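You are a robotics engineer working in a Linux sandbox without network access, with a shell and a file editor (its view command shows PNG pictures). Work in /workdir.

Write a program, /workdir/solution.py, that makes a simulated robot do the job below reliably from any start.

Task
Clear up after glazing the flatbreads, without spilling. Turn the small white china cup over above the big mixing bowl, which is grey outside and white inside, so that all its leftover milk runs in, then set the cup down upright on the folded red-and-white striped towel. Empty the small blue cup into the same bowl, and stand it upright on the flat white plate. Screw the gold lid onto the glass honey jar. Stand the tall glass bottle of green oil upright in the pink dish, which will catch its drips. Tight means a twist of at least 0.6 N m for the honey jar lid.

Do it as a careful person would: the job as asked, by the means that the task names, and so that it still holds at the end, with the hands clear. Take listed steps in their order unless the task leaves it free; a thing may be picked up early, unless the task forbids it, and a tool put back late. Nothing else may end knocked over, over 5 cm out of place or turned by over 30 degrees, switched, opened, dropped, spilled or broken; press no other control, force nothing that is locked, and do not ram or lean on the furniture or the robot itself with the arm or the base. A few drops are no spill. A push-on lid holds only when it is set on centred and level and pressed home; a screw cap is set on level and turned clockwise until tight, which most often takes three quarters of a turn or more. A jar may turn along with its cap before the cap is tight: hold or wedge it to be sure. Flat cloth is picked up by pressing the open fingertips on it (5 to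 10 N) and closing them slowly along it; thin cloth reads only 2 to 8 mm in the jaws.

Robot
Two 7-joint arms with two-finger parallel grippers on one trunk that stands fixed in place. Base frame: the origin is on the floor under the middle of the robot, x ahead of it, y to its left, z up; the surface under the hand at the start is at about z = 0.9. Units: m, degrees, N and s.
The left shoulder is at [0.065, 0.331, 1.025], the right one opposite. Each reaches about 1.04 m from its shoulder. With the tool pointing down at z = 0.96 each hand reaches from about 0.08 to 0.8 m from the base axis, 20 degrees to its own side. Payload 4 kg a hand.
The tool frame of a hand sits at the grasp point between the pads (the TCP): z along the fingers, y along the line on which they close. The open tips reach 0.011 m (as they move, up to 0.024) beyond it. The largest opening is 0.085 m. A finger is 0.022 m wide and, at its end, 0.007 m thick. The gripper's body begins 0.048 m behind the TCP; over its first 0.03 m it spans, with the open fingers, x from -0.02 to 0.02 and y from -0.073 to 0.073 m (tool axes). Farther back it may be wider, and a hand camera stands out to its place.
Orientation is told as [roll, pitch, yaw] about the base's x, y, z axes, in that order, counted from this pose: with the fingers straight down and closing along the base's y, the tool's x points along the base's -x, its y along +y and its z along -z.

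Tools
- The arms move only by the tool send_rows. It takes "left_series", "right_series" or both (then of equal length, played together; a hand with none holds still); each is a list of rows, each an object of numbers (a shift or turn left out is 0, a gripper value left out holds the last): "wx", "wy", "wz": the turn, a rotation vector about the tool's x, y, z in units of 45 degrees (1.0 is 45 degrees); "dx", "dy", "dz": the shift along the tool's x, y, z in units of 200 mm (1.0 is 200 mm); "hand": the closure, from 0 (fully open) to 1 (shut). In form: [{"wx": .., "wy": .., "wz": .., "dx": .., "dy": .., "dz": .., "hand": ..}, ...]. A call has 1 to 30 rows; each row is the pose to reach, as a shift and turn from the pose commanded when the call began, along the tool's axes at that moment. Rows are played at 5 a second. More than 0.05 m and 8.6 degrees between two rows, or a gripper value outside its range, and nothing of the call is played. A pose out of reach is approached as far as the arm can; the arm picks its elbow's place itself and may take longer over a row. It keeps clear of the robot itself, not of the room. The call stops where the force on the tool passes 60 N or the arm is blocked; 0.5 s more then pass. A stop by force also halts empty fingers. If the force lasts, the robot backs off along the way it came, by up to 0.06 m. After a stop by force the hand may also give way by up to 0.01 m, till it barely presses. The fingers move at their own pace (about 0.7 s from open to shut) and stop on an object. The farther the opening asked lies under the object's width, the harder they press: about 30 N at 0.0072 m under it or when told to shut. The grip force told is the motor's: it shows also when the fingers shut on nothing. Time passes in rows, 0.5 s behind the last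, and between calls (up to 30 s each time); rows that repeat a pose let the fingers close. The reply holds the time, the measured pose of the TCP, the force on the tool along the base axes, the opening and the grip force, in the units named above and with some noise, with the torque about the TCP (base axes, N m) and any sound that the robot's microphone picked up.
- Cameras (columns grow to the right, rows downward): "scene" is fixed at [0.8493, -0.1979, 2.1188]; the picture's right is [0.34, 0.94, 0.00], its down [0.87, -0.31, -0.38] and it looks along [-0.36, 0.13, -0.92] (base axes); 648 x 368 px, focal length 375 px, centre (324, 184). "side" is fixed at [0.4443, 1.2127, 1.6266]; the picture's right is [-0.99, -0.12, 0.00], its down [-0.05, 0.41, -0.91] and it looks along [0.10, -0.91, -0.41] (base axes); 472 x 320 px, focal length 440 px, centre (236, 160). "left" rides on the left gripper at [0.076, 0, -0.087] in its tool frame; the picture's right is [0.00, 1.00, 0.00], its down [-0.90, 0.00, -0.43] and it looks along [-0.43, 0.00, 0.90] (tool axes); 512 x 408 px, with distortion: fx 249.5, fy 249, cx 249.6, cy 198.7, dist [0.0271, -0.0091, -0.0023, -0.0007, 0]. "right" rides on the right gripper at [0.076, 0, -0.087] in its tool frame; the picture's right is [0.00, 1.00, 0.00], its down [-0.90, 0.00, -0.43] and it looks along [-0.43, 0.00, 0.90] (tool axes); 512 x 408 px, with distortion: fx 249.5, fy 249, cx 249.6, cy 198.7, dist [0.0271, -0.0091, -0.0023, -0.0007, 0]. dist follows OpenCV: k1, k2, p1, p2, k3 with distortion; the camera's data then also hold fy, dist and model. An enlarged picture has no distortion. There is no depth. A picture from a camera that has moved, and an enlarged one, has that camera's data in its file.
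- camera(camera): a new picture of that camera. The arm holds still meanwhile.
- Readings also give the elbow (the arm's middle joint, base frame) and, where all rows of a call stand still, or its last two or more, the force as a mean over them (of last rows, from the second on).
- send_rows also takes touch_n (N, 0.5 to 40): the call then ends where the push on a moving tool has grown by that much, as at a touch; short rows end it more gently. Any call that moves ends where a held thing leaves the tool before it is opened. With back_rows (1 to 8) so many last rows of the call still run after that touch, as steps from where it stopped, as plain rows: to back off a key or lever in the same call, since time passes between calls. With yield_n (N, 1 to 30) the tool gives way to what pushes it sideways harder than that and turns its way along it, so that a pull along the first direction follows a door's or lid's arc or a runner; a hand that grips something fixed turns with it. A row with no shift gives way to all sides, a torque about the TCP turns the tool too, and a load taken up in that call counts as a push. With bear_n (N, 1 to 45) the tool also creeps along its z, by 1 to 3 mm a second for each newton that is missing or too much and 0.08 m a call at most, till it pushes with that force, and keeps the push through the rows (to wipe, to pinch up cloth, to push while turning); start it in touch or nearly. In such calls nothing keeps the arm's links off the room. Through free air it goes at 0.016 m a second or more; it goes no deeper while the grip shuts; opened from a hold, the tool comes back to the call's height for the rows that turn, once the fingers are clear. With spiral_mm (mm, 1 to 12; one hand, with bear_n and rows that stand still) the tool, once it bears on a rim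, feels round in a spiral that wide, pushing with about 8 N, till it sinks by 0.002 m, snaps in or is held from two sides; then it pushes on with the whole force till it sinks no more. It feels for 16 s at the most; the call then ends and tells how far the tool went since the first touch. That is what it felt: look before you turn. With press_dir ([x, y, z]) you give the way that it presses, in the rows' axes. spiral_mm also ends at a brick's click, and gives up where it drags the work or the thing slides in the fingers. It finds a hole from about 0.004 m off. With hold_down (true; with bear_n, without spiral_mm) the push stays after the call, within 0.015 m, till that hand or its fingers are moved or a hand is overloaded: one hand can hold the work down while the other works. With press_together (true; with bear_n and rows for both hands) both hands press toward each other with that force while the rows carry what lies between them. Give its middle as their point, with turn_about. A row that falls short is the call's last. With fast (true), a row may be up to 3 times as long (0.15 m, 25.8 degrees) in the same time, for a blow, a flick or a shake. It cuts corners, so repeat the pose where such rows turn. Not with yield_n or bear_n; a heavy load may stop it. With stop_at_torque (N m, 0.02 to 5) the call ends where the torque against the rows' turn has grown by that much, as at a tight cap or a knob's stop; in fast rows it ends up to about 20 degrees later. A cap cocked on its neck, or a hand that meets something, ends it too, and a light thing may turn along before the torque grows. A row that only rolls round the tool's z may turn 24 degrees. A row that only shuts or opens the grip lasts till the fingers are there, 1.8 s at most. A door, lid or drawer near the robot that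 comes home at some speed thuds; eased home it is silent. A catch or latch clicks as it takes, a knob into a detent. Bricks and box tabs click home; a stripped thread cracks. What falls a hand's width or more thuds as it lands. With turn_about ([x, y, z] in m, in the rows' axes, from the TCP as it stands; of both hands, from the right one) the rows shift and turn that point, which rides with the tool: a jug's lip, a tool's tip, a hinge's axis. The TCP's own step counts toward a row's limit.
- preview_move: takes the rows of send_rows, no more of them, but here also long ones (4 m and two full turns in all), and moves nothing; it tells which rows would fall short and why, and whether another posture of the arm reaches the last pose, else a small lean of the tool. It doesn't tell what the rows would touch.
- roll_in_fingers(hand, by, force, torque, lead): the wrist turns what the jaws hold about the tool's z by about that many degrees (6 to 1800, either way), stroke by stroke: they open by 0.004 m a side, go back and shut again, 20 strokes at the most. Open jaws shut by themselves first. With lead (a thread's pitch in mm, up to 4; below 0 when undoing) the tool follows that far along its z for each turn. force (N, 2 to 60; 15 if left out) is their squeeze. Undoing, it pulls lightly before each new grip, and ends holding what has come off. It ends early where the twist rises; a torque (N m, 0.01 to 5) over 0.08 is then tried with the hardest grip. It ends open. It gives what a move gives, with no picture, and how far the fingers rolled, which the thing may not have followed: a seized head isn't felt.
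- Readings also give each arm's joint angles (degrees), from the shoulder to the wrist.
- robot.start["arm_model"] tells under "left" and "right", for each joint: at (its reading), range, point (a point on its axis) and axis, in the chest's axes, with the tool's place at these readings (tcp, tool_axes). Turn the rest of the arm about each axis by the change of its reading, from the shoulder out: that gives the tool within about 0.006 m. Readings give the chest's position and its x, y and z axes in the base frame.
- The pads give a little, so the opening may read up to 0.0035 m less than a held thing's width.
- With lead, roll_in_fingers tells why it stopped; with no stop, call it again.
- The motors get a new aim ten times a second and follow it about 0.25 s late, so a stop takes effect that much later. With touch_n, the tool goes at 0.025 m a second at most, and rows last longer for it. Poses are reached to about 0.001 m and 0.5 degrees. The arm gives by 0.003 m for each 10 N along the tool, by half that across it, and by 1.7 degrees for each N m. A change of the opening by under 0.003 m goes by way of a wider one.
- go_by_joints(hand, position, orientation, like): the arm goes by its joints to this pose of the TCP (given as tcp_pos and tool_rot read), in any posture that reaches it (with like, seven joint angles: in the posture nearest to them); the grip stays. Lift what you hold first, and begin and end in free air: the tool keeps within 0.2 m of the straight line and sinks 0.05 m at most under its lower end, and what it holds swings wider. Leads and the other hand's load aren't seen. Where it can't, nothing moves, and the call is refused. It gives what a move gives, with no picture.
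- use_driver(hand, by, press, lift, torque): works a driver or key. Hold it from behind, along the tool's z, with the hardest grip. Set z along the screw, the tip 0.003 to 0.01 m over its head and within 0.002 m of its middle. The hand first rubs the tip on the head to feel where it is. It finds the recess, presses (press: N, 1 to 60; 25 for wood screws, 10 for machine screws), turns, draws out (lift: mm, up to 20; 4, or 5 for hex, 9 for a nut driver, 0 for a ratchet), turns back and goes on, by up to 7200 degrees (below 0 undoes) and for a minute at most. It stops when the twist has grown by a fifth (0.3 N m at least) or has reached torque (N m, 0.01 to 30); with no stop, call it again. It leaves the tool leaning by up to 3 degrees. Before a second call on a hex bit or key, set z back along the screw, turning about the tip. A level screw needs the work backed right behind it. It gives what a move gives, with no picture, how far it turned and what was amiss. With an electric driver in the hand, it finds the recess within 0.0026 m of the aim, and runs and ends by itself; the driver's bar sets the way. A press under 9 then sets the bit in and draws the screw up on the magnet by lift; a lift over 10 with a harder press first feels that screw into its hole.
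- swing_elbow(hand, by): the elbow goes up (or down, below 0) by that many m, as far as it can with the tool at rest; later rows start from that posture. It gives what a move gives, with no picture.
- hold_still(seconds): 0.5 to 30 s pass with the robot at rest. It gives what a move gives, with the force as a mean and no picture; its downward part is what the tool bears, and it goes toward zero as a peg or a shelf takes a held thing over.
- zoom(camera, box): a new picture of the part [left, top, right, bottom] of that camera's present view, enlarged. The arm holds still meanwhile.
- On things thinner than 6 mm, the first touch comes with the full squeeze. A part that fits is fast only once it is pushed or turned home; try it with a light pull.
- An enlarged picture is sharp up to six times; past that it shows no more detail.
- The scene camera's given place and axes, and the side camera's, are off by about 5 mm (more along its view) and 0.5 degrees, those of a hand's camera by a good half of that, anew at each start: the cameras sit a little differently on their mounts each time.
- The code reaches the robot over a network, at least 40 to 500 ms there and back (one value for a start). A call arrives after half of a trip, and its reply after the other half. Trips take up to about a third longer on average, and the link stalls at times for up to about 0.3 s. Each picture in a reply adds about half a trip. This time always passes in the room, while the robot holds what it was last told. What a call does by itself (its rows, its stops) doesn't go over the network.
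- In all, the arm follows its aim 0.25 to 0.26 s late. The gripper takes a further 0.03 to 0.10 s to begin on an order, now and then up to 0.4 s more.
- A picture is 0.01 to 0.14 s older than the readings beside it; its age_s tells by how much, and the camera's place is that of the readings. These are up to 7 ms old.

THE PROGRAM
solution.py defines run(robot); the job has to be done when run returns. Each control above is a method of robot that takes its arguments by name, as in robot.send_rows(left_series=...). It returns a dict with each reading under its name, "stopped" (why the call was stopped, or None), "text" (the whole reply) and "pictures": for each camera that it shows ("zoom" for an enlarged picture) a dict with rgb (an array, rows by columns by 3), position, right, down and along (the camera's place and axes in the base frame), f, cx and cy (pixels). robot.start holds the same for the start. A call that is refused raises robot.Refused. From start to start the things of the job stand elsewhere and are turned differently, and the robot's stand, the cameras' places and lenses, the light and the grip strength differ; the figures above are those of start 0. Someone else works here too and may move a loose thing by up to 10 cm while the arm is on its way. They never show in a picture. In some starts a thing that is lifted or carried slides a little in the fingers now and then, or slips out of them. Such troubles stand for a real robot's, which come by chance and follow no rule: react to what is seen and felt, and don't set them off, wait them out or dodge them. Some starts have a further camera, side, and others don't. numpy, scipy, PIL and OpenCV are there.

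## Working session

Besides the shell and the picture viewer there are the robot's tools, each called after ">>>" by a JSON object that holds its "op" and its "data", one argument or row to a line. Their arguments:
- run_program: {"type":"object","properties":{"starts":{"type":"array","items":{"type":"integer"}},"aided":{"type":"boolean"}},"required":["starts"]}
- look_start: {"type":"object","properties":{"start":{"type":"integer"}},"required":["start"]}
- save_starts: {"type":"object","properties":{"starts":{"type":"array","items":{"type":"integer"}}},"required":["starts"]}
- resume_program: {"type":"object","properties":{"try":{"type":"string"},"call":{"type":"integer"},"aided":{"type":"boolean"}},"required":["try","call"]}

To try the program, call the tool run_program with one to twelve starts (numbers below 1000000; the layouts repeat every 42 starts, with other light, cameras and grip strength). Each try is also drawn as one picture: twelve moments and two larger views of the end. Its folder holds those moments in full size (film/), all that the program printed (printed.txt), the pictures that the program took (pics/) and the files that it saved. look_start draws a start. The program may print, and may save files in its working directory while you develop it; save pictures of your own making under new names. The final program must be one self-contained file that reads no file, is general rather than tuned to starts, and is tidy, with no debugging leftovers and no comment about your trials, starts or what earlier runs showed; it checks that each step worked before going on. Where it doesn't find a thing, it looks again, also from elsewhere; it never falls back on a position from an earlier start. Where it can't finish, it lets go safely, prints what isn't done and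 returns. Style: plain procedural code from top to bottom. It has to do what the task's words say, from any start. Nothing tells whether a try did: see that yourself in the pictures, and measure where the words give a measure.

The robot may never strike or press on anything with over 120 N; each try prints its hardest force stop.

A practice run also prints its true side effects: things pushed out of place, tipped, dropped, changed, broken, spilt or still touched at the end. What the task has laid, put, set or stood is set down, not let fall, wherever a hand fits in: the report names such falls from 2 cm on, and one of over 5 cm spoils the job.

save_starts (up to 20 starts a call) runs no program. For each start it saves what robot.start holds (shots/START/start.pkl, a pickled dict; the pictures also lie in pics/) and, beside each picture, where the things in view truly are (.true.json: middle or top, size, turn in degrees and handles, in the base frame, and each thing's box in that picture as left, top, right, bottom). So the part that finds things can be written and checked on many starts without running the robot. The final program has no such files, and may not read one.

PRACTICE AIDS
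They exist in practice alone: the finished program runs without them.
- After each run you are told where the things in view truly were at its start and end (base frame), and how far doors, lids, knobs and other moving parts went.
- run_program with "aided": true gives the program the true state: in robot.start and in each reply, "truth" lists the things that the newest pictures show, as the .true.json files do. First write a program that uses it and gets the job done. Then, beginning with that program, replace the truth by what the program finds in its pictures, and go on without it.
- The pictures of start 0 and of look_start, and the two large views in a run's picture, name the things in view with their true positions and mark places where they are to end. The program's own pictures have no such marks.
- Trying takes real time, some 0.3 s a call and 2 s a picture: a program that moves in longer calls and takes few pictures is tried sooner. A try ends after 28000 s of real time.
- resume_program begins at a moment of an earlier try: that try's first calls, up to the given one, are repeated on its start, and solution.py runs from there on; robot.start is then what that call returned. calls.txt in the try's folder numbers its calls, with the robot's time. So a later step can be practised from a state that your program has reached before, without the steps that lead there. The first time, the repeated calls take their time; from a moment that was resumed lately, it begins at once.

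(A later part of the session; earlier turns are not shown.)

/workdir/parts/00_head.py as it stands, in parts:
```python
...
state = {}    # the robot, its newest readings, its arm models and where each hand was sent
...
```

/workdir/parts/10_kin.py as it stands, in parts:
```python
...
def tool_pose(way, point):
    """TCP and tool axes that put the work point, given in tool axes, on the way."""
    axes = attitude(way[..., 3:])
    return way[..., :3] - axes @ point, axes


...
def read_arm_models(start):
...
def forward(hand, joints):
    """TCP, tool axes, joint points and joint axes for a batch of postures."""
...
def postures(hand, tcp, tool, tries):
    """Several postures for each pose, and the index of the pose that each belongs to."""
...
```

```bash
cd /workdir; for s in 15 57 1 11; do echo == $s; cat runs/011_start$s/printed.txt | cut -c1-260 | head -16; done
```

```text
== 15
bottle plain
 left t 16.5 p [0.1673, 0.5562, 1.308] r [0.2, 17.9, -115.1] F [-0.6, 0.1, 0.2] T [0.02, 0.02, 0.0] w 0.0853 gf 0.1 q [-60.9, -15.0, 2.3, 72.0, 1.0, 105.1, -1.3] {}
 right t 16.5 p [0.1665, -0.5563, 1.3082] r [0.0, 17.9, 114.9] F [0.5, 0.1, -0.9] T [0.01, 0.0, -0.01] w 0.0852 gf 0.0 q [-61.3, -15.0, 2.0, 72.0, 1.1, 105.1, -1.4] {}
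solution.py:378: UserWarning: Gimbal lock detected. Setting third angle to zero since it is not possible to uniquely determine all angles.
  return go_to_posture(hand, goal)
{'hand': 'left', 'cost': np.float64(25.258403505383036), 'posture': array([-0.96101875,  1.02406185, -2.04879215,  2.29032314,  2.43872769,
        1.44888397, -1.61827838]), 'entry': array([ 0.596,  0.318,  1.238,  0.   , 90.   ,  0.   ]), 'legs': [array([[ 0.706,  0.318,  1.238,  0.   , 90.   ,  0.   ]]), array([[ 0.706,  0.318,  1.323,  0.   , 90.   ,  0.   ],
       [ 0.899,  0.343,  1.323,  0.   , 90.   ,  0.   ],
       [ 0.899,  0.343,  1.248,  0.   , 90.   ,  0.   ]])]}
pre left t 26.0 p [0.596, 0.3181, 1.2385] r [31.7, 90.0, -148.1] F [-0.1, 1.0, 0.4] T [-0.01, 0.05, 0.01] w 0.0853 gf 0.0 q [-54.9, 58.4, -117.3, 131.1, 139.6, 83.2, -92.9] {}
gripped left t 29.9 p [0.7069, 0.3177, 1.2374] r [7.2, 89.9, -172.6] F [-0.4, 0.2, -3.2] T [0.0, -0.04, 0.01] w 0.03 gf 32.4 q [-47.5, 63.9, -107.0, 114.7, 148.2, 72.2, -86.7] {}
lifted left t 32.8 p [0.706, 0.3186, 1.3226] r [114.1, 89.9, -66.0] F [0.3, -0.8, -16.1] T [-0.01, 0.03, 0.0] w 0.03 gf 31.9 q [-49.1, 56.9, -113.8, 104.8, 136.8, 67.0, -78.4] {}
[ 0.   6.7  6.9  3.7 -4.5  1.  -0. ]
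still left t 34.4 p [0.7063, 0.3183, 1.3234] r [30.6, 89.9, -149.5] F [-0.7, -0.5, -16.1] T [0.03, 0.02, -0.01] w 0.03 gf 32.1 q [-49.0, 56.7, -113.8, 104.6, 136.4, 67.0, -78.2] {}
still left t 35.9 p [0.7063, 0.3183, 1.3234] r [30.5, 89.9, -149.6] F [0.4, -0.1, -16.6] T [0.02, 0.02, -0.03] w 0.03 gf 31.7 q [-49.0, 56.7, -113.8, 104.6, 136.4, 67.0, -78.2] {}
   true bottle [0.706, 0.318, 1.182] 113.0 0 [0.986, 1.378] wall 50
== 57
bottle side
 left t 16.4 p [0.1674, 0.5566, 1.3083] r [-0.1, 17.9, -115.2] F [-0.4, -0.3, 0.0] T [0.0, -0.01, 0.0] w 0.0854 gf 0.0 q [-61.2, -14.9, 1.9, 71.9, 1.1, 105.1, -1.2] {}
 right t 16.4 p [0.1669, -0.5565, 1.3087] r [0.2, 18.0, 115.2] F [0.1, -0.3, -0.3] T [0.0, -0.01, 0.04] w 0.0854 gf 0.1 q [-61.3, -15.0, 1.8, 71.9, 1.2, 105.1, -1.2] {}
solution.py:394: UserWarning: Gimbal lock detected. Setting third angle to zero since it is not possible to uniquely determine all angles.
  go_to_posture(plan["hand"], posture)
{'hand': 'left', 'cost': np.float64(21.46014506254346), 'posture': array([-1.46221159,  1.04347124, -1.65060613,  1.76901587, -0.61156777,
        0.37924262,  1.65651989]), 'entry': array([  0.62173511,   0.38870664,   1.238     , -40.        ,
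        90.        ,   0.        ]), 'legs': [array([[  0.706,   0.318,   1.238, -40.   ,  90.   ,   0.   ]]), array([[  0.706,   0.318,   1.323, -40.   ,  90.   ,   0.   ],
       [  0.899,   0.343,   1.323, -25.   ,  90.   ,   0.   ],
       [  0.899,   0.343,   1.248, -25.   ,  90.   ,   0.   ]])]}
pre left t 23.9 p [0.6217, 0.3886, 1.2379] r [-35.6, 89.8, 104.6] F [-0.4, -0.2, 0.0] T [-0.03, 0.0, 0.0] w 0.0854 gf 0.0 q [-83.6, 60.5, -95.6, 101.5, -31.8, 20.8, 92.1] {}
gripped left t 27.4 p [0.7067, 0.3179, 1.2383] r [-7.6, 89.8, 132.5] F [-1.2, -1.2, 0.1] T [-0.01, 0.07, -0.03] w 0.0294 gf 34.5 q [-66.5, 60.7, -91.9, 94.5, -31.1, 11.6, 91.9] {}
lifted left t 29.8 p [0.7072, 0.3192, 1.3211] r [-110.0, 89.7, 30.2] F [-0.2, 1.0, -16.9] T [0.03, 0.08, 0.01] w 0.0294 gf 35.1 q [-66.7, 49.3, -88.8, 85.5, -35.6, 20.9, 84.8] {}
[ 0.   4.   7.5  6.5  1.8  0.5 -0. ]
still left t 31.4 p [0.7075, 0.3188, 1.3216] r [-98.6, 89.9, 41.5] F [0.7, 0.2, -15.6] T [0.0, 0.03, 0.01] w 0.0294 gf 34.6 q [-66.6, 49.1, -88.6, 85.2, -35.6, 21.2, 84.5] {}
still left t 33.0 p [0.7075, 0.3189, 1.3215] r [-97.2, 89.9, 42.9] F [0.7, 0.6, -16.4] T [0.0, 0.02, 0.03] w 0.0294 gf 35.2 q [-66.6, 49.1, -88.6, 85.2, -35.6, 21.2, 84.5] {}
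== 1
bottle lean
 left t 16.3 p [0.1674, 0.5564, 1.308] r [-0.1, 18.1, -114.9] F [0.1, 1.2, 0.2] T [-0.02, -0.01, -0.03] w 0.0851 gf 0.0 q [-60.8, -15.1, 2.0, 72.1, 1.4, 105.0, -1.7] {}
 right t 16.3 p [0.1667, -0.5561, 1.3079] r [-0.1, 17.9, 115.1] F [0.0, 0.4, 0.5] T [0.02, -0.01, -0.05] w 0.0853 gf 0.0 q [-61.0, -15.0, 2.3, 72.0, 1.0, 105.1, -1.2] {}
{'hand': 'left', 'cost': np.float64(18.231037022427447), 'posture': array([-1.8681027 , -1.12470649, -0.91182834,  1.58696187, -0.95132083,
        1.01479216, -0.0614511 ]), 'entry': array([ 0.59573511,  0.29829336,  1.238     , 40.        , 65.        ,
        0.        ]), 'legs': [array([[ 0.68 ,  0.369,  1.238, 40.   , 65.   ,  0.   ]]), array([[ 0.68 ,  0.369,  1.323, 40.   , 65.   ,  0.   ],
       [ 0.865,  0.324,  1.323, 10.   , 65.   ,  0.   ],
       [ 0.865,  0.324,  1.248, 10.   , 65.   ,  0.   ]])]}
pre left t 23.3 p [0.5961, 0.2983, 1.2377] r [0.2, 65.0, -139.8] F [-0.3, -0.1, -0.2] T [0.0, 0.0, 0.02] w 0.0851 gf 0.1 q [-103.3, -59.3, -58.7, 90.8, -44.8, 51.8, -10.1] {}
gripped left t 26.4 p [0.6808, 0.3697, 1.2389] r [0.0, 64.9, -140.0] F [1.6, -1.1, -0.1] T [0.04, 0.01, 0.0] w 0.0308 gf 36.3 q [-119.3, -54.6, -69.8, 82.6, -48.6, 46.1, -6.5] {}
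lifted left t 29.4 p [0.6799, 0.3687, 1.3224] r [0.2, 64.8, -139.8] F [0.9, 0.2, -15.9] T [0.02, -0.05, -0.02] w 0.0308 gf 36.1 q [-123.5, -49.8, -65.7, 68.1, -45.6, 58.0, -9.2] {}
[ 0.  -5.  -6.8  5.3 -0.6  4.5 -0. ]
still left t 30.9 p [0.6801, 0.3686, 1.3226] r [0.2, 64.9, -139.8] F [-0.4, -0.4, -14.9] T [0.04, 0.02, 0.0] w 0.0308 gf 35.6 q [-123.4, -49.8, -65.7, 68.2, -45.6, 57.9, -9.2] {}
still left t 32.4 p [0.68, 0.3687, 1.3225] r [0.2, 64.9, -139.9] F [0.0, -0.9, -15.8] T [-0.01, -0.02, -0.02] w 0.0308 gf 35.9 q [-123.4, -49.8, -65.7, 68.2, -45.6, 57.9, -9.1] {}
   true bottle [0.679, 0.368, 1.18] -110.0 0 [0.983, 1.376] wall 51
carry left t 33.9 p [0.7273, 0.3573, 1.3242] r [0.3, 65.1, -147.2] F [-0.2, 0.6, -15.7] T [0.0, 0.12, 0.06] w 0.0308 gf 35.9 q [-128.0, -47.4, -72.9, 64.2, -49.6, 54.3, -4.2] {}
== 11
bottle far
 left t 16.5 p [0.1672, 0.5561, 1.308] r [-0.2, 17.9, -115.0] F [0.2, -0.6, -0.8] T [0.03, 0.0, 0.0] w 0.0851 gf 0.0 q [-62.1, -15.0, 1.2, 72.0, 1.0, 105.1, -1.3] {}
 right t 16.5 p [0.1671, -0.5564, 1.3082] r [0.1, 17.9, 115.1] F [-0.2, 0.5, -0.3] T [0.01, -0.01, 0.04] w 0.085 gf 0.0 q [-62.3, -15.0, 1.3, 72.0, 0.9, 105.1, -0.9] {}
solution.py:394: UserWarning: Gimbal lock detected. Setting third angle to zero since it is not possible to uniquely determine all angles.
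  go_to_posture(plan["hand"], posture)
{'hand': 'left', 'cost': np.float64(35.310752811442384), 'posture': array([-1.77711304,  1.00332868, -1.73251529,  1.95549393, -0.72297256,
        0.5001622 ,  1.72963811]), 'entry': array([  0.51973511,   0.40570664,   1.238     , -40.        ,
        90.        ,   0.        ]), 'legs': [array([[  0.604,   0.335,   1.238, -40.   ,  90.   ,   0.   ]]), array([[  0.604,   0.335,   1.323, -40.   ,  90.   ,   0.   ],
       [  1.016,   0.328,   1.323,   5.   ,  90.   ,   0.   ],
       [  1.016,   0.328,   1.248,   5.   ,  90.   ,   0.   ]])]}
pre left t 24.2 p [0.5193, 0.4058, 1.2381] r [-50.6, 89.9, 89.5] F [-0.3, -0.1, 0.7] T [0.03, -0.01, 0.0] w 0.0851 gf 0.0 q [-101.6, 58.5, -100.4, 112.1, -38.7, 27.5, 96.7] {}
gripped left t 27.7 p [0.604, 0.3345, 1.2376] r [-32.5, 89.9, 107.6] F [0.5, 1.0, -0.2] T [-0.03, 0.07, -0.07] w 0.0301 gf 34.6 q [-82.6, 59.8, -99.8, 109.6, -40.5, 10.8, 99.2] {}
lifted left t 30.6 p [0.604, 0.3347, 1.3237] r [-51.5, 89.8, 88.5] F [0.1, -0.8, -16.6] T [-0.02, -0.13, 0.06] w 0.0301 gf 35.0 q [-86.2, 46.4, -99.4, 99.6, -43.9, 22.8, 89.7] {}
[0.  0.7 6.5 6.8 2.  0.  0. ]
still left t 32.2 p [0.6043, 0.3355, 1.3232] r [-73.3, 89.8, 66.7] F [0.3, 0.1, -16.6] T [-0.02, -0.03, 0.0] w 0.0301 gf 35.0 q [-86.1, 46.6, -99.3, 99.6, -43.8, 22.7, 89.9] {}
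still left t 33.8 p [0.6042, 0.3355, 1.3231] r [-64.7, 89.8, 75.2] F [-0.8, -0.1, -15.2] T [-0.03, 0.05, -0.01] w 0.0301 gf 34.7 q [-86.1, 46.6, -99.3, 99.6, -43.8, 22.8, 89.8] {}
```

```bash
cd /workdir; for s in 2 44 21; do echo == $s; cat runs/011_start$s/printed.txt | cut -c1-420 | head -32; done
```

```text
== 2
lid free
 left t 16.5 p [0.1675, 0.5566, 1.3078] r [-0.1, 18.2, -115.0] F [0.8, 0.3, -0.6] T [0.0, 0.0, -0.02] w 0.0854 gf 0.1 q [-62.1, -15.2, 1.4, 72.2, 1.0, 104.7, -1.1] {}
 right t 16.5 p [0.1668, -0.5565, 1.3078] r [0.0, 17.9, 115.1] F [0.0, 0.0, 0.6] T [-0.02, -0.03, -0.01] w 0.0854 gf 0.1 q [-62.1, -15.0, 1.6, 72.0, 0.8, 105.1, -0.9] {}
{'hand': 'right', 'cost': np.float64(63.24531902082508), 'posture': array([ 0.04312794, -0.08572114, -0.38312474,  2.0903576 , -0.03535165,
        1.13084784,  1.16144954]), 'entry': array([ 0.28 , -0.218,  1.   , 90.   ,  0.   ,  0.   ]), 'legs': [array([[ 0.28 , -0.218,  0.921, 90.   ,  0.   ,  0.   ]]), array([[   0.28 ,   -0.218,    1.08 ,   90.   ,    0.   ,    0.   ],
       [   0.291,   -0.462,    1.08 ,  110.   ,    0.   ,    0.   ],
       [   0.291,   -0.462,    1.   ,  110.   ,    0.   ,    0.   ],
       [   0.291,   -0.462,    1.   , -190.   ,    0.   ,    0.   ]])]}
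still right t 25.3 p [0.2781, -0.2167, 0.9214] r [0.1, 0.0, -90.2] F [0.3, -1.1, 0.1] T [0.0, -0.02, 0.0] w 0.0781 gf 0.0 q [2.5, 3.1, -25.6, 130.2, 1.9, 46.9, 60.6] {}
gripped right t 27.0 p [0.2781, -0.2167, 0.9215] r [-0.1, 0.0, -90.1] F [0.0, -1.0, 2.2] T [-0.01, 0.06, -0.03] w 0.0595 gf 38.0 q [2.4, 3.2, -25.6, 130.1, 1.8, 47.1, 60.6] {}
still right t 34.8 p [0.2908, -0.4637, 1.0253] r [-0.1, -0.1, -70.0] F [-0.7, -1.2, -0.8] T [0.03, 0.03, 0.0] w 0.0595 gf 37.5 q [-12.9, -4.4, 16.1, 114.7, 1.4, 69.6, 138.4] {}
   true jar [0.291, -0.462, 0.948] 118.0 0 [0.9, 0.996] wall 58
   true lid [0.291, -0.465, 1.011] -160.0 0 [1.004, 1.018] wall 58
still right t 36.8 p [0.2914, -0.46, 1.0226] r [-0.1, -0.1, -70.0] F [0.9, 0.0, -0.4] T [0.03, -0.03, -0.01] w 0.0595 gf 38.2 q [-12.6, -4.4, 15.7, 115.2, 1.4, 69.1, 137.7] {}
touch right t 38.2 p [0.2914, -0.4594, 1.0173] r [-0.1, 0.0, -70.0] F [0.1, 0.3, 1.2] T [0.01, 0.01, 0.02] w 0.0595 gf 38.1 q [-12.5, -4.1, 15.7, 116.0, 1.3, 68.0, 137.6] {'stopped in row 4 (right hand)': "the force on the tool changed by as much as was asked; the commanded pose now lies on the row's line, as far along as the tool got"}
   true jar [0.291, -0.462, 0.948] 118.0 0 [0.9, 0.996] wall 65
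   true lid [0.292, -0.461, 1.003] -160.0 0 [0.996, 1.01] wall 65
turn right t 40.7 p [0.2914, -0.4604, 1.0097] r [-0.1, -0.2, -129.9] F [-0.2, -0.6, 7.3] T [0.09, 0.15, 0.03] w 0.0595 gf 37.3 q [-15.5, -3.4, 13.1, 117.0, 1.1, 66.5, 78.3] {}
   true jar [0.29, -0.461, 0.948] 108.0 0 [0.9, 0.996] wall 71
   true lid [0.29, -0.461, 0.995] 140.0 0 [0.988, 1.002] wall 71
turn right t 42.9 p [0.2916, -0.4603, 1.0089] r [0.0, 0.0, 169.9] F [-0.4, -0.8, 6.9] T [0.01, 0.07, 0.1] w 0.0595 gf 37.3 q [-18.1, -3.4, 11.0, 117.0, 0.6, 66.3, 18.8] {}
   true jar [0.29, -0.46, 0.948] 103.0 0 [0.9, 0.996] wall 77
   true lid [0.29, -0.46, 0.995] 80.0 0 [0.988, 1.002] wall 77
turn right t 45.1 p [0.2912, -0.4603, 1.0085] r [-0.1, 0.1, 109.7] F [0.4, -0.4, 7.7] T [0.05, 0.14, 0.02] w 0.0595 gf 37.7 q [-20.6, -3.4, 8.6, 117.2, 0.5, 66.0, -41.3] {}
   true jar [0.291, -0.459, 0.948] 98.0 0 [0.9, 0.996] wall 83
   true lid [0.291, -0.459, 0.994] 20.0 0 [0.987, 1.001] wall 83
turn right t 47.4 p [0.2911, -0.4601, 1.0081] r [0.0, 0.1, 49.9] F [-1.8, -0.3, 6.9] T [0.03, 0.09, 0.06] w 0.0595 gf 37.7 q [-22.9, -3.1, 6.3, 117.0, 0.4, 66.1, -101.0] {}
   true jar [0.292, -0.459, 0.948] 94.0 0 [0.9, 0.996] wall 88
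   true lid [0.292, -0.459, 0.993] -40.0 0 [0.986, 1.0] wall 88
turn right t 49.6 p [0.2919, -0.46, 1.0074] r [0.1, -0.1, -9.9] F [-0.1, -0.4, 8.1] T [0.01, 0.05, 0.07] w 0.0595 gf 37.6 q [-25.2, -3.1, 4.3, 117.1, 0.1, 65.9, -160.4] {}
   true jar [0.293, -0.46, 0.948] 88.0 0 [0.9, 0.996] wall 94
   true lid [0.293, -0.46, 0.993] -100.0 0 [0.986, 1.0] wall 94
== 44
lid held
 left t 16.2 p [0.1673, 0.5563, 1.3083] r [-0.2, 17.9, -115.3] F [-0.8, -0.6, -0.1] T [0.02, -0.01, 0.01] w 0.0854 gf 0.1 q [-61.6, -14.9, 1.5, 71.9, 1.1, 105.1, -1.1] {}
 right t 16.2 p [0.1668, -0.556, 1.3085] r [0.1, 18.1, 114.9] F [0.0, -0.3, -0.3] T [0.01, 0.03, -0.03] w 0.0852 gf 0.3 q [-61.6, -15.2, 1.6, 72.1, 1.1, 105.0, -1.5] {}
{'hand': 'right', 'cost': np.float64(63.288282842499044), 'posture': array([ 0.04904438, -0.08469941, -0.37893085,  2.09085073, -0.03463653,
        1.12966901,  1.15905137]), 'entry': array([ 0.28 , -0.218,  1.   , 90.   ,  0.   ,  0.   ]), 'legs': [array([[ 0.28 , -0.218,  0.921, 90.   ,  0.   ,  0.   ]]), array([[   0.28 ,   -0.218,    1.08 ,   90.   ,    0.   ,    0.   ],
       [   0.291,   -0.462,    1.08 ,  110.   ,    0.   ,    0.   ],
       [   0.291,   -0.462,    1.   ,  110.   ,    0.   ,    0.   ],
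       [   0.291,   -0.462,    1.   , -190.   ,    0.   ,    0.   ]])]}
still right t 25.5 p [0.2818, -0.219, 0.9221] r [0.1, -0.1, -89.8] F [-0.1, 0.0, -0.3] T [-0.02, 0.03, 0.02] w 0.0782 gf 0.0 q [6.1, 3.1, -21.2, 129.9, 1.7, 47.1, 61.8] {}
gripped right t 27.0 p [0.2817, -0.219, 0.9222] r [0.1, -0.1, -89.8] F [0.5, -0.2, -0.5] T [-0.02, 0.02, -0.02] w 0.0597 gf 28.3 q [6.1, 3.1, -21.2, 129.9, 1.7, 47.2, 61.8] {}
{'hand': 'left', 'cost': np.float64(22.050261082132405), 'posture': array([ 1.27966121,  0.75476864, -0.09321347,  1.91052684, -0.16879244,
       -0.93153384,  0.14266257]), 'entry': array([  0.26021819,  -0.37742766,   1.        , -70.        ,
        80.        ,   0.        ]), 'legs': [array([[  0.26021819,  -0.37742766,   0.962     , -70.        ,
         80.        ,   0.        ],
       [  0.28894788,  -0.45636184,   0.948     , -70.        ,
         80.        ,   0.        ]])]}
pre left t 43.3 p [0.26, -0.3772, 0.9997] r [1.5, 80.1, 111.6] F [0.9, -0.2, 0.0] T [-0.01, -0.01, -0.02] w 0.0854 gf 0.0 q [72.9, 43.4, -6.1, 109.5, -9.8, -53.7, 8.5] {}
at left t 45.5 p [0.2907, -0.4557, 0.9467] r [-1.1, 80.0, 109.0] F [0.1, 0.5, -0.2] T [-0.01, -0.02, 0.01] w 0.0854 gf 0.1 q [72.5, 55.4, -5.2, 92.0, -8.5, -48.0, 9.2] {}
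hold left t 47.0 p [0.2899, -0.4559, 0.9475] r [-1.0, 80.0, 109.1] F [-0.1, 0.2, 0.4] T [0.0, 0.01, 0.04] w 0.0686 gf 29.5 q [72.5, 55.4, -5.3, 92.1, -8.4, -48.1, 9.1] {}
   true jar [0.292, -0.462, 0.948] 119.0 0 [0.9, 0.996] wall 81
still right t 51.4 p [0.2911, -0.4618, 1.0261] r [0.0, -0.1, -69.8] F [0.4, -0.5, 0.4] T [0.01, 0.01, 0.0] w 0.0594 gf 27.8 q [-9.8, -4.7, 18.6, 114.8, 1.6, 69.6, 138.0] {}
   true jar [0.292, -0.462, 0.948] 119.0 0 [0.9, 0.996] wall 94
   true lid [0.291, -0.461, 1.012] -167.0 0 [1.005, 1.019] wall 94
still right t 53.7 p [0.2922, -0.4631, 1.0228] r [0.0, -0.1, -69.8] F [0.1, -0.2, 0.4] T [0.03, 0.04, 0.03] w 0.0594 gf 27.5 q [-9.9, -4.3, 18.8, 115.1, 1.5, 69.0, 138.2] {}
touch right t 55.7 p [0.2925, -0.4631, 1.0096] r [0.1, -0.1, -69.8] F [-0.7, -0.8, -0.1] T [0.0, -0.08, 0.01] w 0.0586 gf 27.5 q [-10.0, -3.6, 19.0, 117.0, 1.3, 66.2, 138.6] {'stopped in row 7 (right hand)': "the force on the tool changed by as much as was asked; the commanded pose now lies on the row's line, as far along as the tool got"}
   true jar [0.292, -0.462, 0.948] 119.0 0 [0.9, 0.996] wall 105
   true lid [0.292, -0.462, 0.996] -167.0 0 [0.988, 1.003] wall 105
turn right t 58.5 p [0.2916, -0.463, 1.0088] r [0.2, 0.0, -129.9] F [-2.6, 1.4, 10.0] T [0.01, 0.03, 0.04] w 0.0586 gf 27.2 q [-12.6, -3.5, 16.6, 117.1, 1.1, 66.1, 78.8] {}
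   true jar [0.292, -0.462, 0.948] 119.0 0 [0.9, 0.996] wall 115
   true lid [0.292, -0.462, 0.995] 133.0 0 [0.988, 1.002] wall 115
turn right t 60.9 p [0.2915, -0.4626, 1.0084] r [0.0, -0.1, 170.1] F [-3.3, 3.4, 6.7] T [-0.02, 0.04, 0.04] w 0.0586 gf 27.3 q [-15.0, -3.2, 14.2, 117.0, 0.9, 66.2, 18.9] {}
   true jar [0.292, -0.463, 0.948] 119.0 0 [0.9, 0.996] wall 123
== 21
lid spiral
 left t 17.7 p [0.1669, 0.5564, 1.3081] r [0.3, 17.9, -114.9] F [0.2, 0.0, 0.4] T [-0.01, -0.03, -0.02] w 0.085 gf 0.0 q [-65.4, -14.9, 0.1, 71.9, -0.4, 105.1, 0.3] {}
 right t 17.7 p [0.1664, -0.556, 1.3082] r [0.1, 17.9, 114.9] F [-0.1, 0.1, -0.9] T [0.01, -0.02, 0.0] w 0.0852 gf 0.1 q [-61.3, -15.1, 1.8, 72.0, 1.3, 105.2, -1.5] {}
{'hand': 'right', 'cost': np.float64(62.22088583953711), 'posture': array([-1.06243493,  0.63295271, -2.17282173,  2.18815424,  0.52003613,
        1.3760308 ,  2.34113015]), 'entry': array([  0.235,  -0.25 ,   1.   , 210.   ,   0.   ,   0.   ]), 'legs': [array([[  0.235,  -0.25 ,   0.921, 210.   ,   0.   ,   0.   ]]), array([[   0.235,   -0.25 ,    1.08 ,  210.   ,    0.   ,    0.   ],
       [   0.319,   -0.421,    1.08 ,  190.   ,    0.   ,    0.   ],
       [   0.319,   -0.421,    1.   ,  190.   ,    0.   ,    0.   ],
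       [   0.319,   -0.421,    1.   , -110.   ,    0.   ,    0.   ]])]}
still right t 29.9 p [0.2346, -0.2511, 0.9221] r [0.0, 0.0, 29.9] F [0.7, -0.5, 0.2] T [0.03, -0.01, 0.01] w 0.0786 gf 0.1 q [-51.7, 37.4, -110.8, 136.6, 39.0, 64.6, 126.9] {}
gripped right t 31.6 p [0.2346, -0.2511, 0.9222] r [0.0, -0.1, 29.9] F [0.0, 0.3, 0.1] T [0.02, 0.03, -0.04] w 0.0589 gf 36.4 q [-51.7, 37.3, -110.8, 136.6, 39.0, 64.6, 126.9] {}
{'hand': 'left', 'cost': np.float64(20.904840201880827), 'posture': array([ 1.080085  ,  0.8057346 , -0.49967199,  1.95949808,  2.66692404,
        1.14037942, -2.61999781]), 'entry': array([  0.274     ,  -0.34305771,   1.        , -60.        ,
        80.        ,   0.        ]), 'legs': [array([[  0.274     ,  -0.34305771,   0.962     , -60.        ,
         80.        ,   0.        ],
       [  0.316     ,  -0.41580385,   0.948     , -60.        ,
         80.        ,   0.        ]])]}
pre left t 46.7 p [0.2742, -0.3438, 0.9994] r [0.4, 80.0, 120.4] F [0.7, -0.3, 0.2] T [0.02, 0.0, -0.06] w 0.085 gf 0.1 q [59.9, 47.2, -31.7, 112.2, 152.8, 66.4, -148.0] {}
at left t 48.9 p [0.3159, -0.4164, 0.9477] r [0.2, 80.0, 120.2] F [-1.0, 0.5, -0.9] T [-0.03, 0.02, 0.01] w 0.085 gf 0.1 q [60.2, 58.2, -28.8, 96.2, 158.0, 60.1, -146.3] {}
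hold left t 50.6 p [0.3161, -0.4163, 0.9479] r [0.3, 80.0, 120.3] F [0.5, 0.1, 0.4] T [0.01, 0.03, -0.01] w 0.0683 gf 36.6 q [60.2, 58.2, -28.9, 96.2, 158.1, 60.1, -146.3] {}
   true jar [0.319, -0.421, 0.948] -100.0 0 [0.9, 0.996] wall 88
still right t 54.2 p [0.3189, -0.4215, 1.0242] r [0.1, -0.1, 10.0] F [0.6, 0.4, -0.3] T [0.02, -0.02, -0.01] w 0.0589 gf 36.6 q [-76.8, 53.8, -121.1, 112.1, 44.5, 99.3, 140.4] {}
   true jar [0.319, -0.421, 0.948] -100.0 0 [0.9, 0.996] wall 100
   true lid [0.32, -0.421, 1.009] 161.0 0 [1.002, 1.016] wall 100
still right t 56.4 p [0.3205, -0.4216, 1.0212] r [0.1, -0.1, 10.0] F [0.4, 0.7, 0.7] T [0.02, -0.03, 0.02] w 0.0589 gf 36.4 q [-76.6, 54.0, -120.7, 112.4, 44.8, 99.0, 140.3] {}
touch right t 73.8 p [0.3162, -0.4192, 1.0117] r [-0.9, 1.0, 7.9] F [4.7, -7.0, 5.9] T [-0.16, -0.26, -0.04] w 0.0583 gf 36.5 q [-75.9, 53.4, -119.2, 113.9, 44.8, 98.0, 137.3] {'the right tool went since the first touch': [-0.0046, 0.0022, -0.0058]}
   true jar [0.316, -0.42, 0.948] -100.0 0 [0.9, 0.996] wall 157
   true lid [0.317, -0.419, 0.997] 159.0 5 [0.986, 1.008] wall 157
turn right t 76.5 p [0.3165, -0.4181, 1.0115] r [-1.4, -0.3, -51.8] F [2.6, -6.0, 7.3] T [-0.11, -0.25, 0.04] w 0.0583 gf 36.1 q [-86.4, 38.1, -108.8, 113.8, 36.5, 83.6, 95.4] {}
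   true jar [0.317, -0.419, 0.948] -100.0 0 [0.9, 0.996] wall 168
   true lid [0.317, -0.419, 0.997] 100.0 3 [0.987, 1.006] wall 168
turn right t 78.8 p [0.3172, -0.4186, 1.0099] r [-0.4, -0.8, -111.7] F [2.8, -3.8, 7.6] T [-0.01, -0.22, 0.05] w 0.0583 gf 36.1 q [-97.1, 21.8, -99.6, 114.0, 23.2, 72.0, 57.3] {}
   true jar [0.317, -0.419, 0.948] -100.0 0 [0.9, 0.996] wall 177
```

```bash
cd /workdir; cat dev/fake.py | head -80; cat > dev/t_load.py <<'E'
import sys,pickle,numpy as np
src=''.join(open(f).read() for f in ['parts/00_head.py','parts/10_kin.py','parts/20_plan.py','parts/30_move.py']); exec(src)
def loads(h,q,W):
    tcp,tool,P,A=forward(h,q)
    sh,el,wr=P[:,1],P[:,3],P[:,5]
    ms=[(1.1636,sh+(el-sh)*0.237,1),(1.1636,sh+(el-sh)*0.78,2),(0.93,el+(wr-el)*0.24,3),(0.678,el+(wr-el)*0.865,4),(0.678,wr+tool[:,:,2]*0.0455,5),(0.5,wr+tool[:,:,2]*0.136,6),(1.0,wr+tool[:,:,2]*0.218,6),(W/9.81,tcp,6)]
    T=np.zeros((len(q),7))
    for m,c,last in ms:
        for j in range(last+1): T[:,j]+=(A[:,j]*np.cross(c-P[:,j],[0,0,-9.81*m])).sum(1)
    return T
if __name__=='__main__':
  import glob
  for run in ['011_start15','011_start57','011_start1','011_start11']:
    s=int(run.split('start')[1]); st=pickle.load(open(f'shots/{s}/start.pkl','rb')); read_arm_models(st)
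    print(run)
    for c,a,r in pickle.load(open(f'runs/{run}/log.pkl','rb')):
        if c=='send_rows' and r['left_contact_force'][2]<-3:
            q=np.radians([r['left_joint angles']]); print(r['time'],r['left_tcp_pos'],loads('left',q,16.3)[0].round(1))
E
python3 dev/t_load.py; grep -l "blocked" runs/0[01]*/printed.txt; grep -B3 -A2 "blocked" runs/010_start15/printed.txt | cut -c1-300
```

```text
import sys,glob,pickle,json,time
exec(open(sys.argv[1]).read())
class Fake:
    class Refused(Exception): pass
    def __init__(s,n):
        s.start=pickle.load(open(f'/workdir/shots/{n}/start.pkl','rb')); s.start['truth']=json.load(open(f'/workdir/shots/{n}/pics/000_scene.true.json'))['things']
        s.q={h:np.radians(s.start[h+'_joint angles']) for h in('left','right')}; s.t=0
    def rd(s):
        o=dict(s.start); o['time']=round(s.t,1)
        for h in s.q:
            p,R,_,_=forward(h,s.q[h][None]); o[h+'_tcp_pos']=p[0].round(4).tolist(); o[h+'_tool_rot']=Rotation.from_matrix(R[0]@TOOL_DOWN).as_euler('xyz',degrees=True).round(1).tolist(); o[h+'_joint angles']=np.degrees(s.q[h]).round(1).tolist()
        return o
    def send_rows(s,**k):
        for h in s.q:
            if h+'_series' in k:
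                p0,R0_,_,_=forward(h,s.q[h][None]); s.t+=0.5+0.2*len(k[h+'_series'])
                for r in k[h+'_series']:
                    p=p0[0]+R0_[0]@[0.2*r.get(a,0) for a in('dx','dy','dz')]; R=R0_[0]@Rotation.from_rotvec([45*r.get(a,0) for a in('wx','wy','wz')],degrees=True).as_matrix()
                    q,e=inverse(h,s.q[h][None],p[None],R[None],8); s.q[h]=q[0]; rg=state['arms'][h]['range']
                    if e[0]>0.002 or (q<rg[:,0]-0.02).any() or (q>rg[:,1]+0.02).any(): print('!!short',h,e,np.degrees(q).round())
        return s.rd()
    def go_by_joints(s,hand,position,orientation,like):
        s.t+=0.7+np.abs(np.degrees(s.q[hand])-like).max()/50; s.q[hand]=np.radians(like); return s.rd()
    def camera(s,**k): return {'pictures':s.start['pictures'],'truth':[]}
    def hold_still(s,**k): return s.rd()
    swing_elbow=roll_in_fingers=hold_still
    def zoom(s,**k): return {}
if __name__=='__main__':
    np.set_printoptions(precision=3,suppress=True,linewidth=200)
    t=time.time(); run(Fake(int(sys.argv[2]))); print('cpu',time.time()-t)
011_start15
29.9 [0.7069, 0.3177, 1.2374] [ 0.  22.7 16.4  8.2 -7.7  0.5 -0. ]
32.8 [0.706, 0.3186, 1.3226] [ 0.  21.8 15.6  9.7 -7.3  1.6 -0. ]
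38.3 [0.7542, 0.3246, 1.3232] [ 0.  24.8 16.2  8.8 -7.   2.1 -0. ]
40.6 [0.8019, 0.3311, 1.3236] [ 0.  27.9 16.5  7.8 -6.5  2.6 -0. ]
42.3 [0.8501, 0.3368, 1.3235] [ 0.  31.3 16.3  6.5 -5.9  3.2 -0. ]
43.3 [0.8994, 0.343, 1.3226] [ 0.  34.9 15.5  5.4 -5.1  3.8 -0. ]
46.5 [0.8983, 0.3433, 1.2778] [ 0.  34.7 16.6  4.7 -5.5  3.2 -0. ]
49.4 [0.8969, 0.343, 1.2434] [ 0.  34.6 17.3  4.3 -5.8  2.6 -0. ]
011_start57
29.8 [0.7072, 0.3192, 1.3211] [ 0.  19.  16.8 14.4  2.9  0.8 -0. ]
35.5 [0.7559, 0.325, 1.3238] [ 0.  22.5 16.6 14.8  2.7  1.1 -0. ]
37.2 [0.8047, 0.3319, 1.321] [ 0.  26.2 16.5 14.8  2.3  1.3 -0. ]
38.9 [0.8514, 0.3393, 1.3196] [ 0.  30.  15.5 15.4  2.1  1.7 -0. ]
40.9 [0.9001, 0.3436, 1.3229] [ 0.  34.4 13.7 16.3  2.2  2.4 -0. ]
45.0 [0.8994, 0.3428, 1.2774] [ 0.  33.7 16.2 14.   1.4  1.4 -0. ]
48.0 [0.8984, 0.3419, 1.2449] [ 0.  33.5 17.8 12.   0.8  0.8 -0. ]
011_start1
29.4 [0.6799, 0.3687, 1.3224] [  0.  -21.  -15.1  11.6  -1.    7.3  -0. ]
33.9 [0.7273, 0.3573, 1.3242] [  0.  -23.4 -14.7  11.9  -0.4   7.4  -0. ]
36.0 [0.7727, 0.3467, 1.3229] [  0.  -26.3 -13.7  12.2   0.2   7.4  -0. ]
37.7 [0.8199, 0.335, 1.3228] [  0.  -30.1 -12.2  12.3   0.8   7.3  -0. ]
39.5 [0.8654, 0.3252, 1.3239] [  0.  -34.4  -9.9  11.5   1.2   7.2  -0. ]
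43.3 [0.867, 0.3257, 1.2781] [  0.  -33.4 -11.6  12.9   1.7   7.   -0. ]
46.1 [0.8648, 0.3249, 1.2446] [  0.  -32.7 -12.5  13.8   2.    6.7  -0. ]
011_start11
30.6 [0.604, 0.3347, 1.3237] [ 0.  11.2 14.8 15.3  3.2  0.1 -0. ]
36.4 [0.7071, 0.3326, 1.3231] [ 0.  17.  16.2 15.5  0.6 -0.  -0. ]
39.8 [0.8107, 0.333, 1.323] [ 0.  25.1 16.1 15.2 -1.4 -0.9 -0. ]
41.5 [0.9152, 0.3302, 1.3182] [ 0.  34.8 12.8 15.8 -2.6 -1.2 -0. ]
43.7 [1.0317, 0.3303, 1.2687] [ 0.  45.2  5.4 13.4 -2.7 -5.   0. ]
46.6 [1.0179, 0.3286, 1.2715] [ 0.  44.   7.2 14.8 -3.3 -2.1 -0. ]
runs/010_start15/printed.txt
runs/011_start11/printed.txt
lifted left t 13.5 p [0.7006, 0.3209, 1.2981] r [-2.8, 88.0, 177.9] F [-0.3, 0.4, -16.3] T [0.14, 0.0, 0.05] w 0.03 gf 32.1 q [47.2, 7.5, 51.2, 110.1, 8.2, -23.4, -13.2] {}
   true olive oil bottle [0.703, 0.321, 1.155] 114.0 1 [0.958, 1.352] {}
   wall 40
STOP stopped in row 3 (left hand): the arm was blocked; the commanded pose is now the measured one
over left t 14.7 p [0.727, 0.3369, 1.2654] r [2.6, 82.2, -174.0] F [1.4, -0.9, -17.7] T [-0.03, 0.12, 0.06] w 0.03 gf 31.9 q [40.7, 12.2, 47.5, 105.7, 13.6, -17.2, -21.9] {'stops so far': 1, 'stopped in row 3 (left hand)': 'the arm was blocked; the commanded pose is now the measured one'}
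   true olive oil bottle [0.747, 0.337, 1.12] 116.0 5 [0.92, 1.321] {}
   wall 50
```

```bash
cd /workdir; cat > dev/t_load2.py <<'E'
import sys; sys.argv=['x']; __name__='m'
exec(open('dev/t_load.py').read())
import json
exec(open('dev/dbg.py').read().split('def show')[0].split('_call=call')[0]); 
NAMES={'stoneware mixing bowl':'bowl','folded tea towel':'towel','side plate':'plate','deep dish':'dish','honey jar':'jar','honey jar lid':'lid','olive oil bottle':'bottle'}
def truth(s):
    import glob
    out={}
    for f in glob.glob(f'shots/{s}/pics/000_*.true.json'):
        T=json.load(open(f))['things']
        for t in T:
            if t['name'] in NAMES: out[NAMES[t['name']]]=np.array(t['centre'])
        c=[t for t in T if t['name']=='ramekin']
        if len(c)==2: out['white cup'],out['blue cup']=[np.array(t['centre']) for t in c]
    return out
if len(sys.argv)==1 and not globals().get('QUIET'):
  rows=[]
  for s in range(42):
    T=truth(s); d=T['dish']; b=T['bottle']
    rows.append((np.hypot(d[0]-.065,d[1]-.331),s,np.hypot(d[0]-.065,d[1]+.331),d[:2],b[:2],T['plate'][:2],np.linalg.norm(d[:2]-T['plate'][:2]),np.linalg.norm(d[:2]-b[:2])))
  for r in sorted(rows,key=lambda r:r[0]): print('%.3f s%d right %.3f dish %s bottle %s plate %s dp %.3f db %.3f'%r)
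  st=pickle.load(open('shots/11/start.pkl','rb')); read_arm_models(st); state['random']=np.random.default_rng(0)
  for r in (0.8,0.85,0.9,0.95):
    for z in (1.25,1.30):
      ways=np.array([[0.065+r,0.331,z,a,l,0] for a in range(-60,61,10) for l in (60,70,80,90,100,110,120)])
      q,i=postures('left',*tool_pose(ways,np.zeros(3)),60)
      rg=state['arms']['left']['range']; ok=((q>rg[:,0]+0.05)&(q<rg[:,1]-0.05)).all(1); q,i=q[ok],i[ok]
      L=loads('left',q,16.3); c=np.abs(L[:,1])+10*np.maximum(np.abs(L[:,4:6]).max(1)-7.4,0)
      for lean in (70,90,110):
        m=np.flatnonzero(ways[i,4]==lean)
        if len(m): k=m[np.argmin(c[m])]; print(r,z,ways[i[k],3:],L[k].round(1),np.degrees(q[k]).round(), 'elbow z',forward('left',q[k][None])[2][0,3,2].round(2))
E
python3 dev/t_load2.py
```

```text
0.579 s34 right 0.830 dish [0.64  0.267] bottle [0.479 0.433] plate [0.859 0.016] dp 0.333 db 0.231
0.684 s0 right 0.918 dish [0.747 0.284] bottle [0.48  0.353] plate [0.827 0.042] dp 0.255 db 0.276
0.684 s5 right 0.987 dish [0.747 0.382] bottle [0.536 0.384] plate [0.82  0.167] dp 0.227 db 0.211
0.732 s21 right 0.931 dish [0.793 0.25 ] bottle [0.619 0.357] plate [ 0.861 -0.019] dp 0.277 db 0.204
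0.739 s3 right 0.985 dish [0.804 0.32 ] bottle [0.457 0.276] plate [0.858 0.063] dp 0.263 db 0.350
0.740 s37 right 0.970 dish [0.804 0.297] bottle [0.519 0.322] plate [0.82  0.066] dp 0.232 db 0.286
0.748 s28 right 1.032 dish [0.811 0.382] bottle [0.564 0.413] plate [0.872 0.032] dp 0.355 db 0.249
0.748 s2 right 0.983 dish [0.813 0.307] bottle [0.656 0.36 ] plate [0.876 0.017] dp 0.297 db 0.166
0.755 s18 right 0.987 dish [0.82  0.304] bottle [0.657 0.305] plate [0.82  0.094] dp 0.210 db 0.163
0.756 s24 right 0.964 dish [0.819 0.27 ] bottle [0.559 0.359] plate [0.893 0.039] dp 0.243 db 0.275
0.790 s14 right 1.060 dish [0.854 0.377] bottle [0.599 0.453] plate [0.612 0.263] dp 0.268 db 0.266
0.794 s38 right 1.040 dish [0.859 0.341] bottle [0.611 0.34 ] plate [0.883 0.11 ] dp 0.232 db 0.248
0.800 s1 right 1.034 dish [0.865 0.324] bottle [0.68  0.369] plate [0.854 0.062] dp 0.262 db 0.190
0.806 s32 right 1.014 dish [0.87  0.286] bottle [0.58  0.453] plate [0.924 0.046] dp 0.246 db 0.335
0.811 s7 right 1.068 dish [0.875 0.365] bottle [0.634 0.387] plate [0.757 0.149] dp 0.246 db 0.242
0.812 s20 right 0.996 dish [0.873 0.252] bottle [0.522 0.349] plate [0.808 0.   ] dp 0.260 db 0.364
0.815 s25 right 0.999 dish [0.876 0.252] bottle [0.552 0.319] plate [ 0.918 -0.068] dp 0.323 db 0.331
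0.816 s4 right 1.012 dish [0.879 0.27 ] bottle [0.625 0.206] plate [0.837 0.046] dp 0.228 db 0.262
0.821 s9 right 1.065 dish [0.886 0.347] bottle [0.625 0.409] plate [0.781 0.117] dp 0.253 db 0.268
0.822 s31 right 1.076 dish [0.886 0.365] bottle [0.587 0.429] plate [0.839 0.078] dp 0.291 db 0.306
0.826 s22 right 1.048 dish [0.891 0.314] bottle [0.556 0.448] plate [0.862 0.11 ] dp 0.206 db 0.361
0.828 s41 right 1.022 dish [0.891 0.27 ] bottle [0.681 0.322] plate [0.891 0.06 ] dp 0.210 db 0.216
0.834 s15 right 1.072 dish [0.899 0.343] bottle [0.706 0.318] plate [0.82  0.122] dp 0.235 db 0.195
0.835 s12 right 1.053 dish [0.9   0.311] bottle [0.471 0.388] plate [0.872 0.057] dp 0.256 db 0.436
0.843 s16 right 0.973 dish [0.894 0.179] bottle [0.619 0.318] plate [ 0.884 -0.131] dp 0.310 db 0.308
0.846 s6 right 1.145 dish [0.902 0.451] bottle [0.639 0.459] plate [0.764 0.226] dp 0.264 db 0.263
0.846 s10 right 1.084 dish [0.911 0.347] bottle [0.589 0.5  ] plate [0.87 0.13] dp 0.221 db 0.357
0.860 s36 right 1.087 dish [0.925 0.334] bottle [0.472 0.404] plate [0.782 0.11 ] dp 0.266 db 0.458
0.870 s26 right 1.088 dish [0.935 0.323] bottle [0.663 0.419] plate [0.866 0.11 ] dp 0.224 db 0.288
0.876 s23 right 1.075 dish [0.94  0.294] bottle [0.623 0.319] plate [0.855 0.06 ] dp 0.249 db 0.318
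0.879 s13 right 1.018 dish [0.934 0.2  ] bottle [0.657 0.366] plate [ 0.852 -0.05 ] dp 0.263 db 0.323
0.880 s30 right 1.092 dish [0.945 0.315] bottle [0.69  0.225] plate [0.861 0.11 ] dp 0.222 db 0.270
0.880 s33 right 1.091 dish [0.945 0.314] bottle [0.632 0.432] plate [0.882 0.09 ] dp 0.233 db 0.335
0.888 s29 right 1.093 dish [0.953 0.306] bottle [0.552 0.282] plate [0.82  0.075] dp 0.267 db 0.402
0.904 s19 right 1.064 dish [0.964 0.238] bottle [0.663 0.261] plate [0.82  0.013] dp 0.267 db 0.302
0.919 s35 right 1.070 dish [0.978 0.227] bottle [0.592 0.176] plate [0.888 0.01 ] dp 0.235 db 0.389
0.926 s8 right 1.062 dish [0.982 0.204] bottle [0.771 0.252] plate [0.884 0.01 ] dp 0.217 db 0.216
0.930 s40 right 1.080 dish [0.989 0.228] bottle [0.755 0.218] plate [0.881 0.01 ] dp 0.243 db 0.234
0.951 s11 right 1.157 dish [1.016 0.328] bottle [0.604 0.335] plate [0.873 0.11 ] dp 0.261 db 0.412
0.956 s39 right 1.159 dish [1.021 0.325] bottle [0.642 0.445] plate [0.85 0.11] dp 0.275 db 0.398
0.974 s17 right 1.029 dish [1.007 0.082] bottle [0.603 0.138] plate [ 0.76  -0.192] dp 0.369 db 0.408
1.012 s27 right 0.989 dish [ 1.009 -0.035] bottle [0.536 0.03 ] plate [ 0.745 -0.203] dp 0.313 db 0.477
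0.8 1.25 [10. 70.  0.] [  0.   30.4 -12.7  16.    2.    6.5  -0. ] [ 39.  43.  75.  68. -71.  30.  31.] elbow z 1.33
0.8 1.25 [-20.  90.   0.] [  0.  -28.7  18.2  12.5  -1.1   2.6  -0. ] [131. -57.  99.  81. -16.  -8.  72.] elbow z 1.26
0.8 1.25 [ 20. 110.   0.] [  0.   30.5 -20.2   7.    2.3   5.7  -0. ] [ 47.  71.  88.  85. -33. -27. -42.] elbow z 1.15
0.8 1.3 [10. 70.  0.] [  0.   31.  -12.6  14.    1.9  -7.    0. ] [  38.   45.   83.   60.  110.  -40. -157.] elbow z 1.32
0.8 1.3 [-20.  90.   0.] [  0.  -28.6  16.2  15.1  -0.2   4.4  -0. ] [132. -50. 104.  75.  -9.  -2.  57.] elbow z 1.3
0.8 1.3 [ 20. 110.   0.] [  0.   30.2 -19.    9.7   1.8   6.3  -0. ] [ 47.  64.  85.  82. -31. -25. -35.] elbow z 1.2
0.85 1.25 [10. 70.  0.] [  0.   35.2 -13.   12.3   1.8   7.1  -0. ] [ 32.  52.  81.  55. -75.  37.  23.] elbow z 1.28
0.85 1.25 [10. 90.  0.] [  0.   33.2 -17.   11.2   3.3  -1.2   0. ] [ 40.  59.  84.  74.  39. -24. -99.] elbow z 1.24
0.85 1.25 [ 20. 110.   0.] [  0.   34.4 -19.4   6.8   1.5   6.6  -0. ] [ 41.  73.  85.  73. -44. -22. -30.] elbow z 1.15
0.85 1.3 [10. 70.  0.] [  0.   36.4 -12.    8.    1.5   7.4  -0. ] [ 29.  54.  93.  44. -80.  48.  15.] elbow z 1.27
0.85 1.3 [20. 90.  0.] [  0.   33.8 -14.4  15.4  -0.3   7.   -0. ] [ 38.  51.  70.  62. -15.   4. -31.] elbow z 1.29
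0.85 1.3 [ 10. 110.   0.] [  0.   34.4 -17.7   8.7   3.3   4.1  -0. ] [ 38.  66.  85.  74. -13. -31. -57.] elbow z 1.19
0.9 1.25 [ 0. 70.  0.] [ 0.  40.6 -8.1 13.5  2.3 -6.7  0. ] [  17.   53.   65.   39.  104.  -40. -151.] elbow z 1.28
0.9 1.25 [10. 90.  0.] [  0.   37.6 -15.9   9.5   2.5   3.5  -0. ] [  33.   63.   84.   60. -130.   20.   65.] elbow z 1.21
0.9 1.25 [-10. 110.   0.] [  0.  -38.4  17.2   7.5  -2.5   5.7  -0. ] [147. -73. 101.  64.  31. -29.  42.] elbow z 1.15
0.9 1.3 [ 0. 70.  0.] [ 0.  41.6 -5.7  7.7  1.6 -7.4  0. ] [  12.   55.   79.   23.   98.  -50. -164.] elbow z 1.26
0.9 1.3 [10. 90.  0.] [  0.   38.  -13.6  12.3   1.7  -5.1   0. ] [  30.   56.   76.   54.   72.  -16. -129.] elbow z 1.25
0.9 1.3 [ 10. 110.   0.] [  0.   38.6 -16.5   6.6   2.5   4.   -0. ] [ 32.  70.  87.  60. -18. -23. -58.] elbow z 1.16
0.95 1.25 [10. 90.  0.] [  0.   42.4 -11.8  11.9   0.9  -6.2   0. ] [  23.   63.   70.   42.   82.  -10. -140.] elbow z 1.21
0.95 1.25 [ 10. 110.   0.] [  0.   42.8 -14.2   5.4   1.5   6.   -0. ] [ 25.  76.  83.  47. -39. -19. -38.] elbow z 1.12
0.95 1.3 [ 0. 90.  0.] [ 0.  43.1 -9.3  9.3  2.7  5.1 -0. ] [  17.   61.   77.   37. -116.   25.   51.] elbow z 1.22
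0.95 1.3 [ 10. 110.   0.] [  0.   43.1 -13.1   5.5   1.2   5.6  -0. ] [ 23.  72.  85.  42. -34. -13. -43.] elbow z 1.15
```

```bash
cd /workdir; ls runs/011_start44/pics runs/011_start1/pics | grep png | tr '\n' ' '; cat dev/grid.py; f=""; for s in 15 57 1 11 26 2 44 21; do f="$f $(ls runs/011_start$s/pics/*scene.png | sed -n 2p)"; done; echo $f; python3 dev/grid.py v/a.png 2 368 $f
```

```text
000_left.png 000_right.png 000_scene.png 000_side.png 005_scene.png 009_left.png 010_left.png 011_zoom.png 018_scene.png 025_scene.png 026_left.png 031_scene.png 033_scene.png 000_left.png 000_right.png 000_scene.png 000_side.png 005_scene.png 009_right.png 010_zoom.png 016_right.png 017_zoom.png 024_left.png 027_scene.png 028_right.png 029_zoom.png 032_scene.png 033_right.png 037_scene.png 038_left.png 039_zoom.png 041_scene.png 043_scene.png 045_scene.png 047_scene.png 049_scene.png 050_left.png import sys,cv2,numpy as np,os
out=sys.argv[1]; ncol=int(sys.argv[2]); H=int(sys.argv[3]); fs=sys.argv[4:]
ims=[]
for f in fs:
    im=cv2.imread(f); s=H/im.shape[0]
    im=cv2.resize(im,None,fx=s,fy=s,interpolation=cv2.INTER_AREA if s<1 else cv2.INTER_CUBIC)
    cv2.putText(im,os.path.basename(f)[:-4],(3,14),0,0.45,(0,255,255),1)
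    ims.append(im)
h=max(i.shape[0] for i in ims); w=max(i.shape[1] for i in ims)
M=np.zeros((h*((len(ims)+ncol-1)//ncol),w*ncol,3),np.uint8)
for k,i in enumerate(ims): M[(k//ncol)*h:(k//ncol)*h+i.shape[0],(k%ncol)*w:(k%ncol)*w+i.shape[1]]=i
cv2.imwrite(out,M)
runs/011_start15/pics/005_scene.png runs/011_start57/pics/005_scene.png runs/011_start1/pics/005_scene.png runs/011_start11/pics/005_scene.png runs/011_start26/pics/006_scene.png runs/011_start2/pics/005_scene.png runs/011_start44/pics/005_scene.png runs/011_start21/pics/006_scene.png
```

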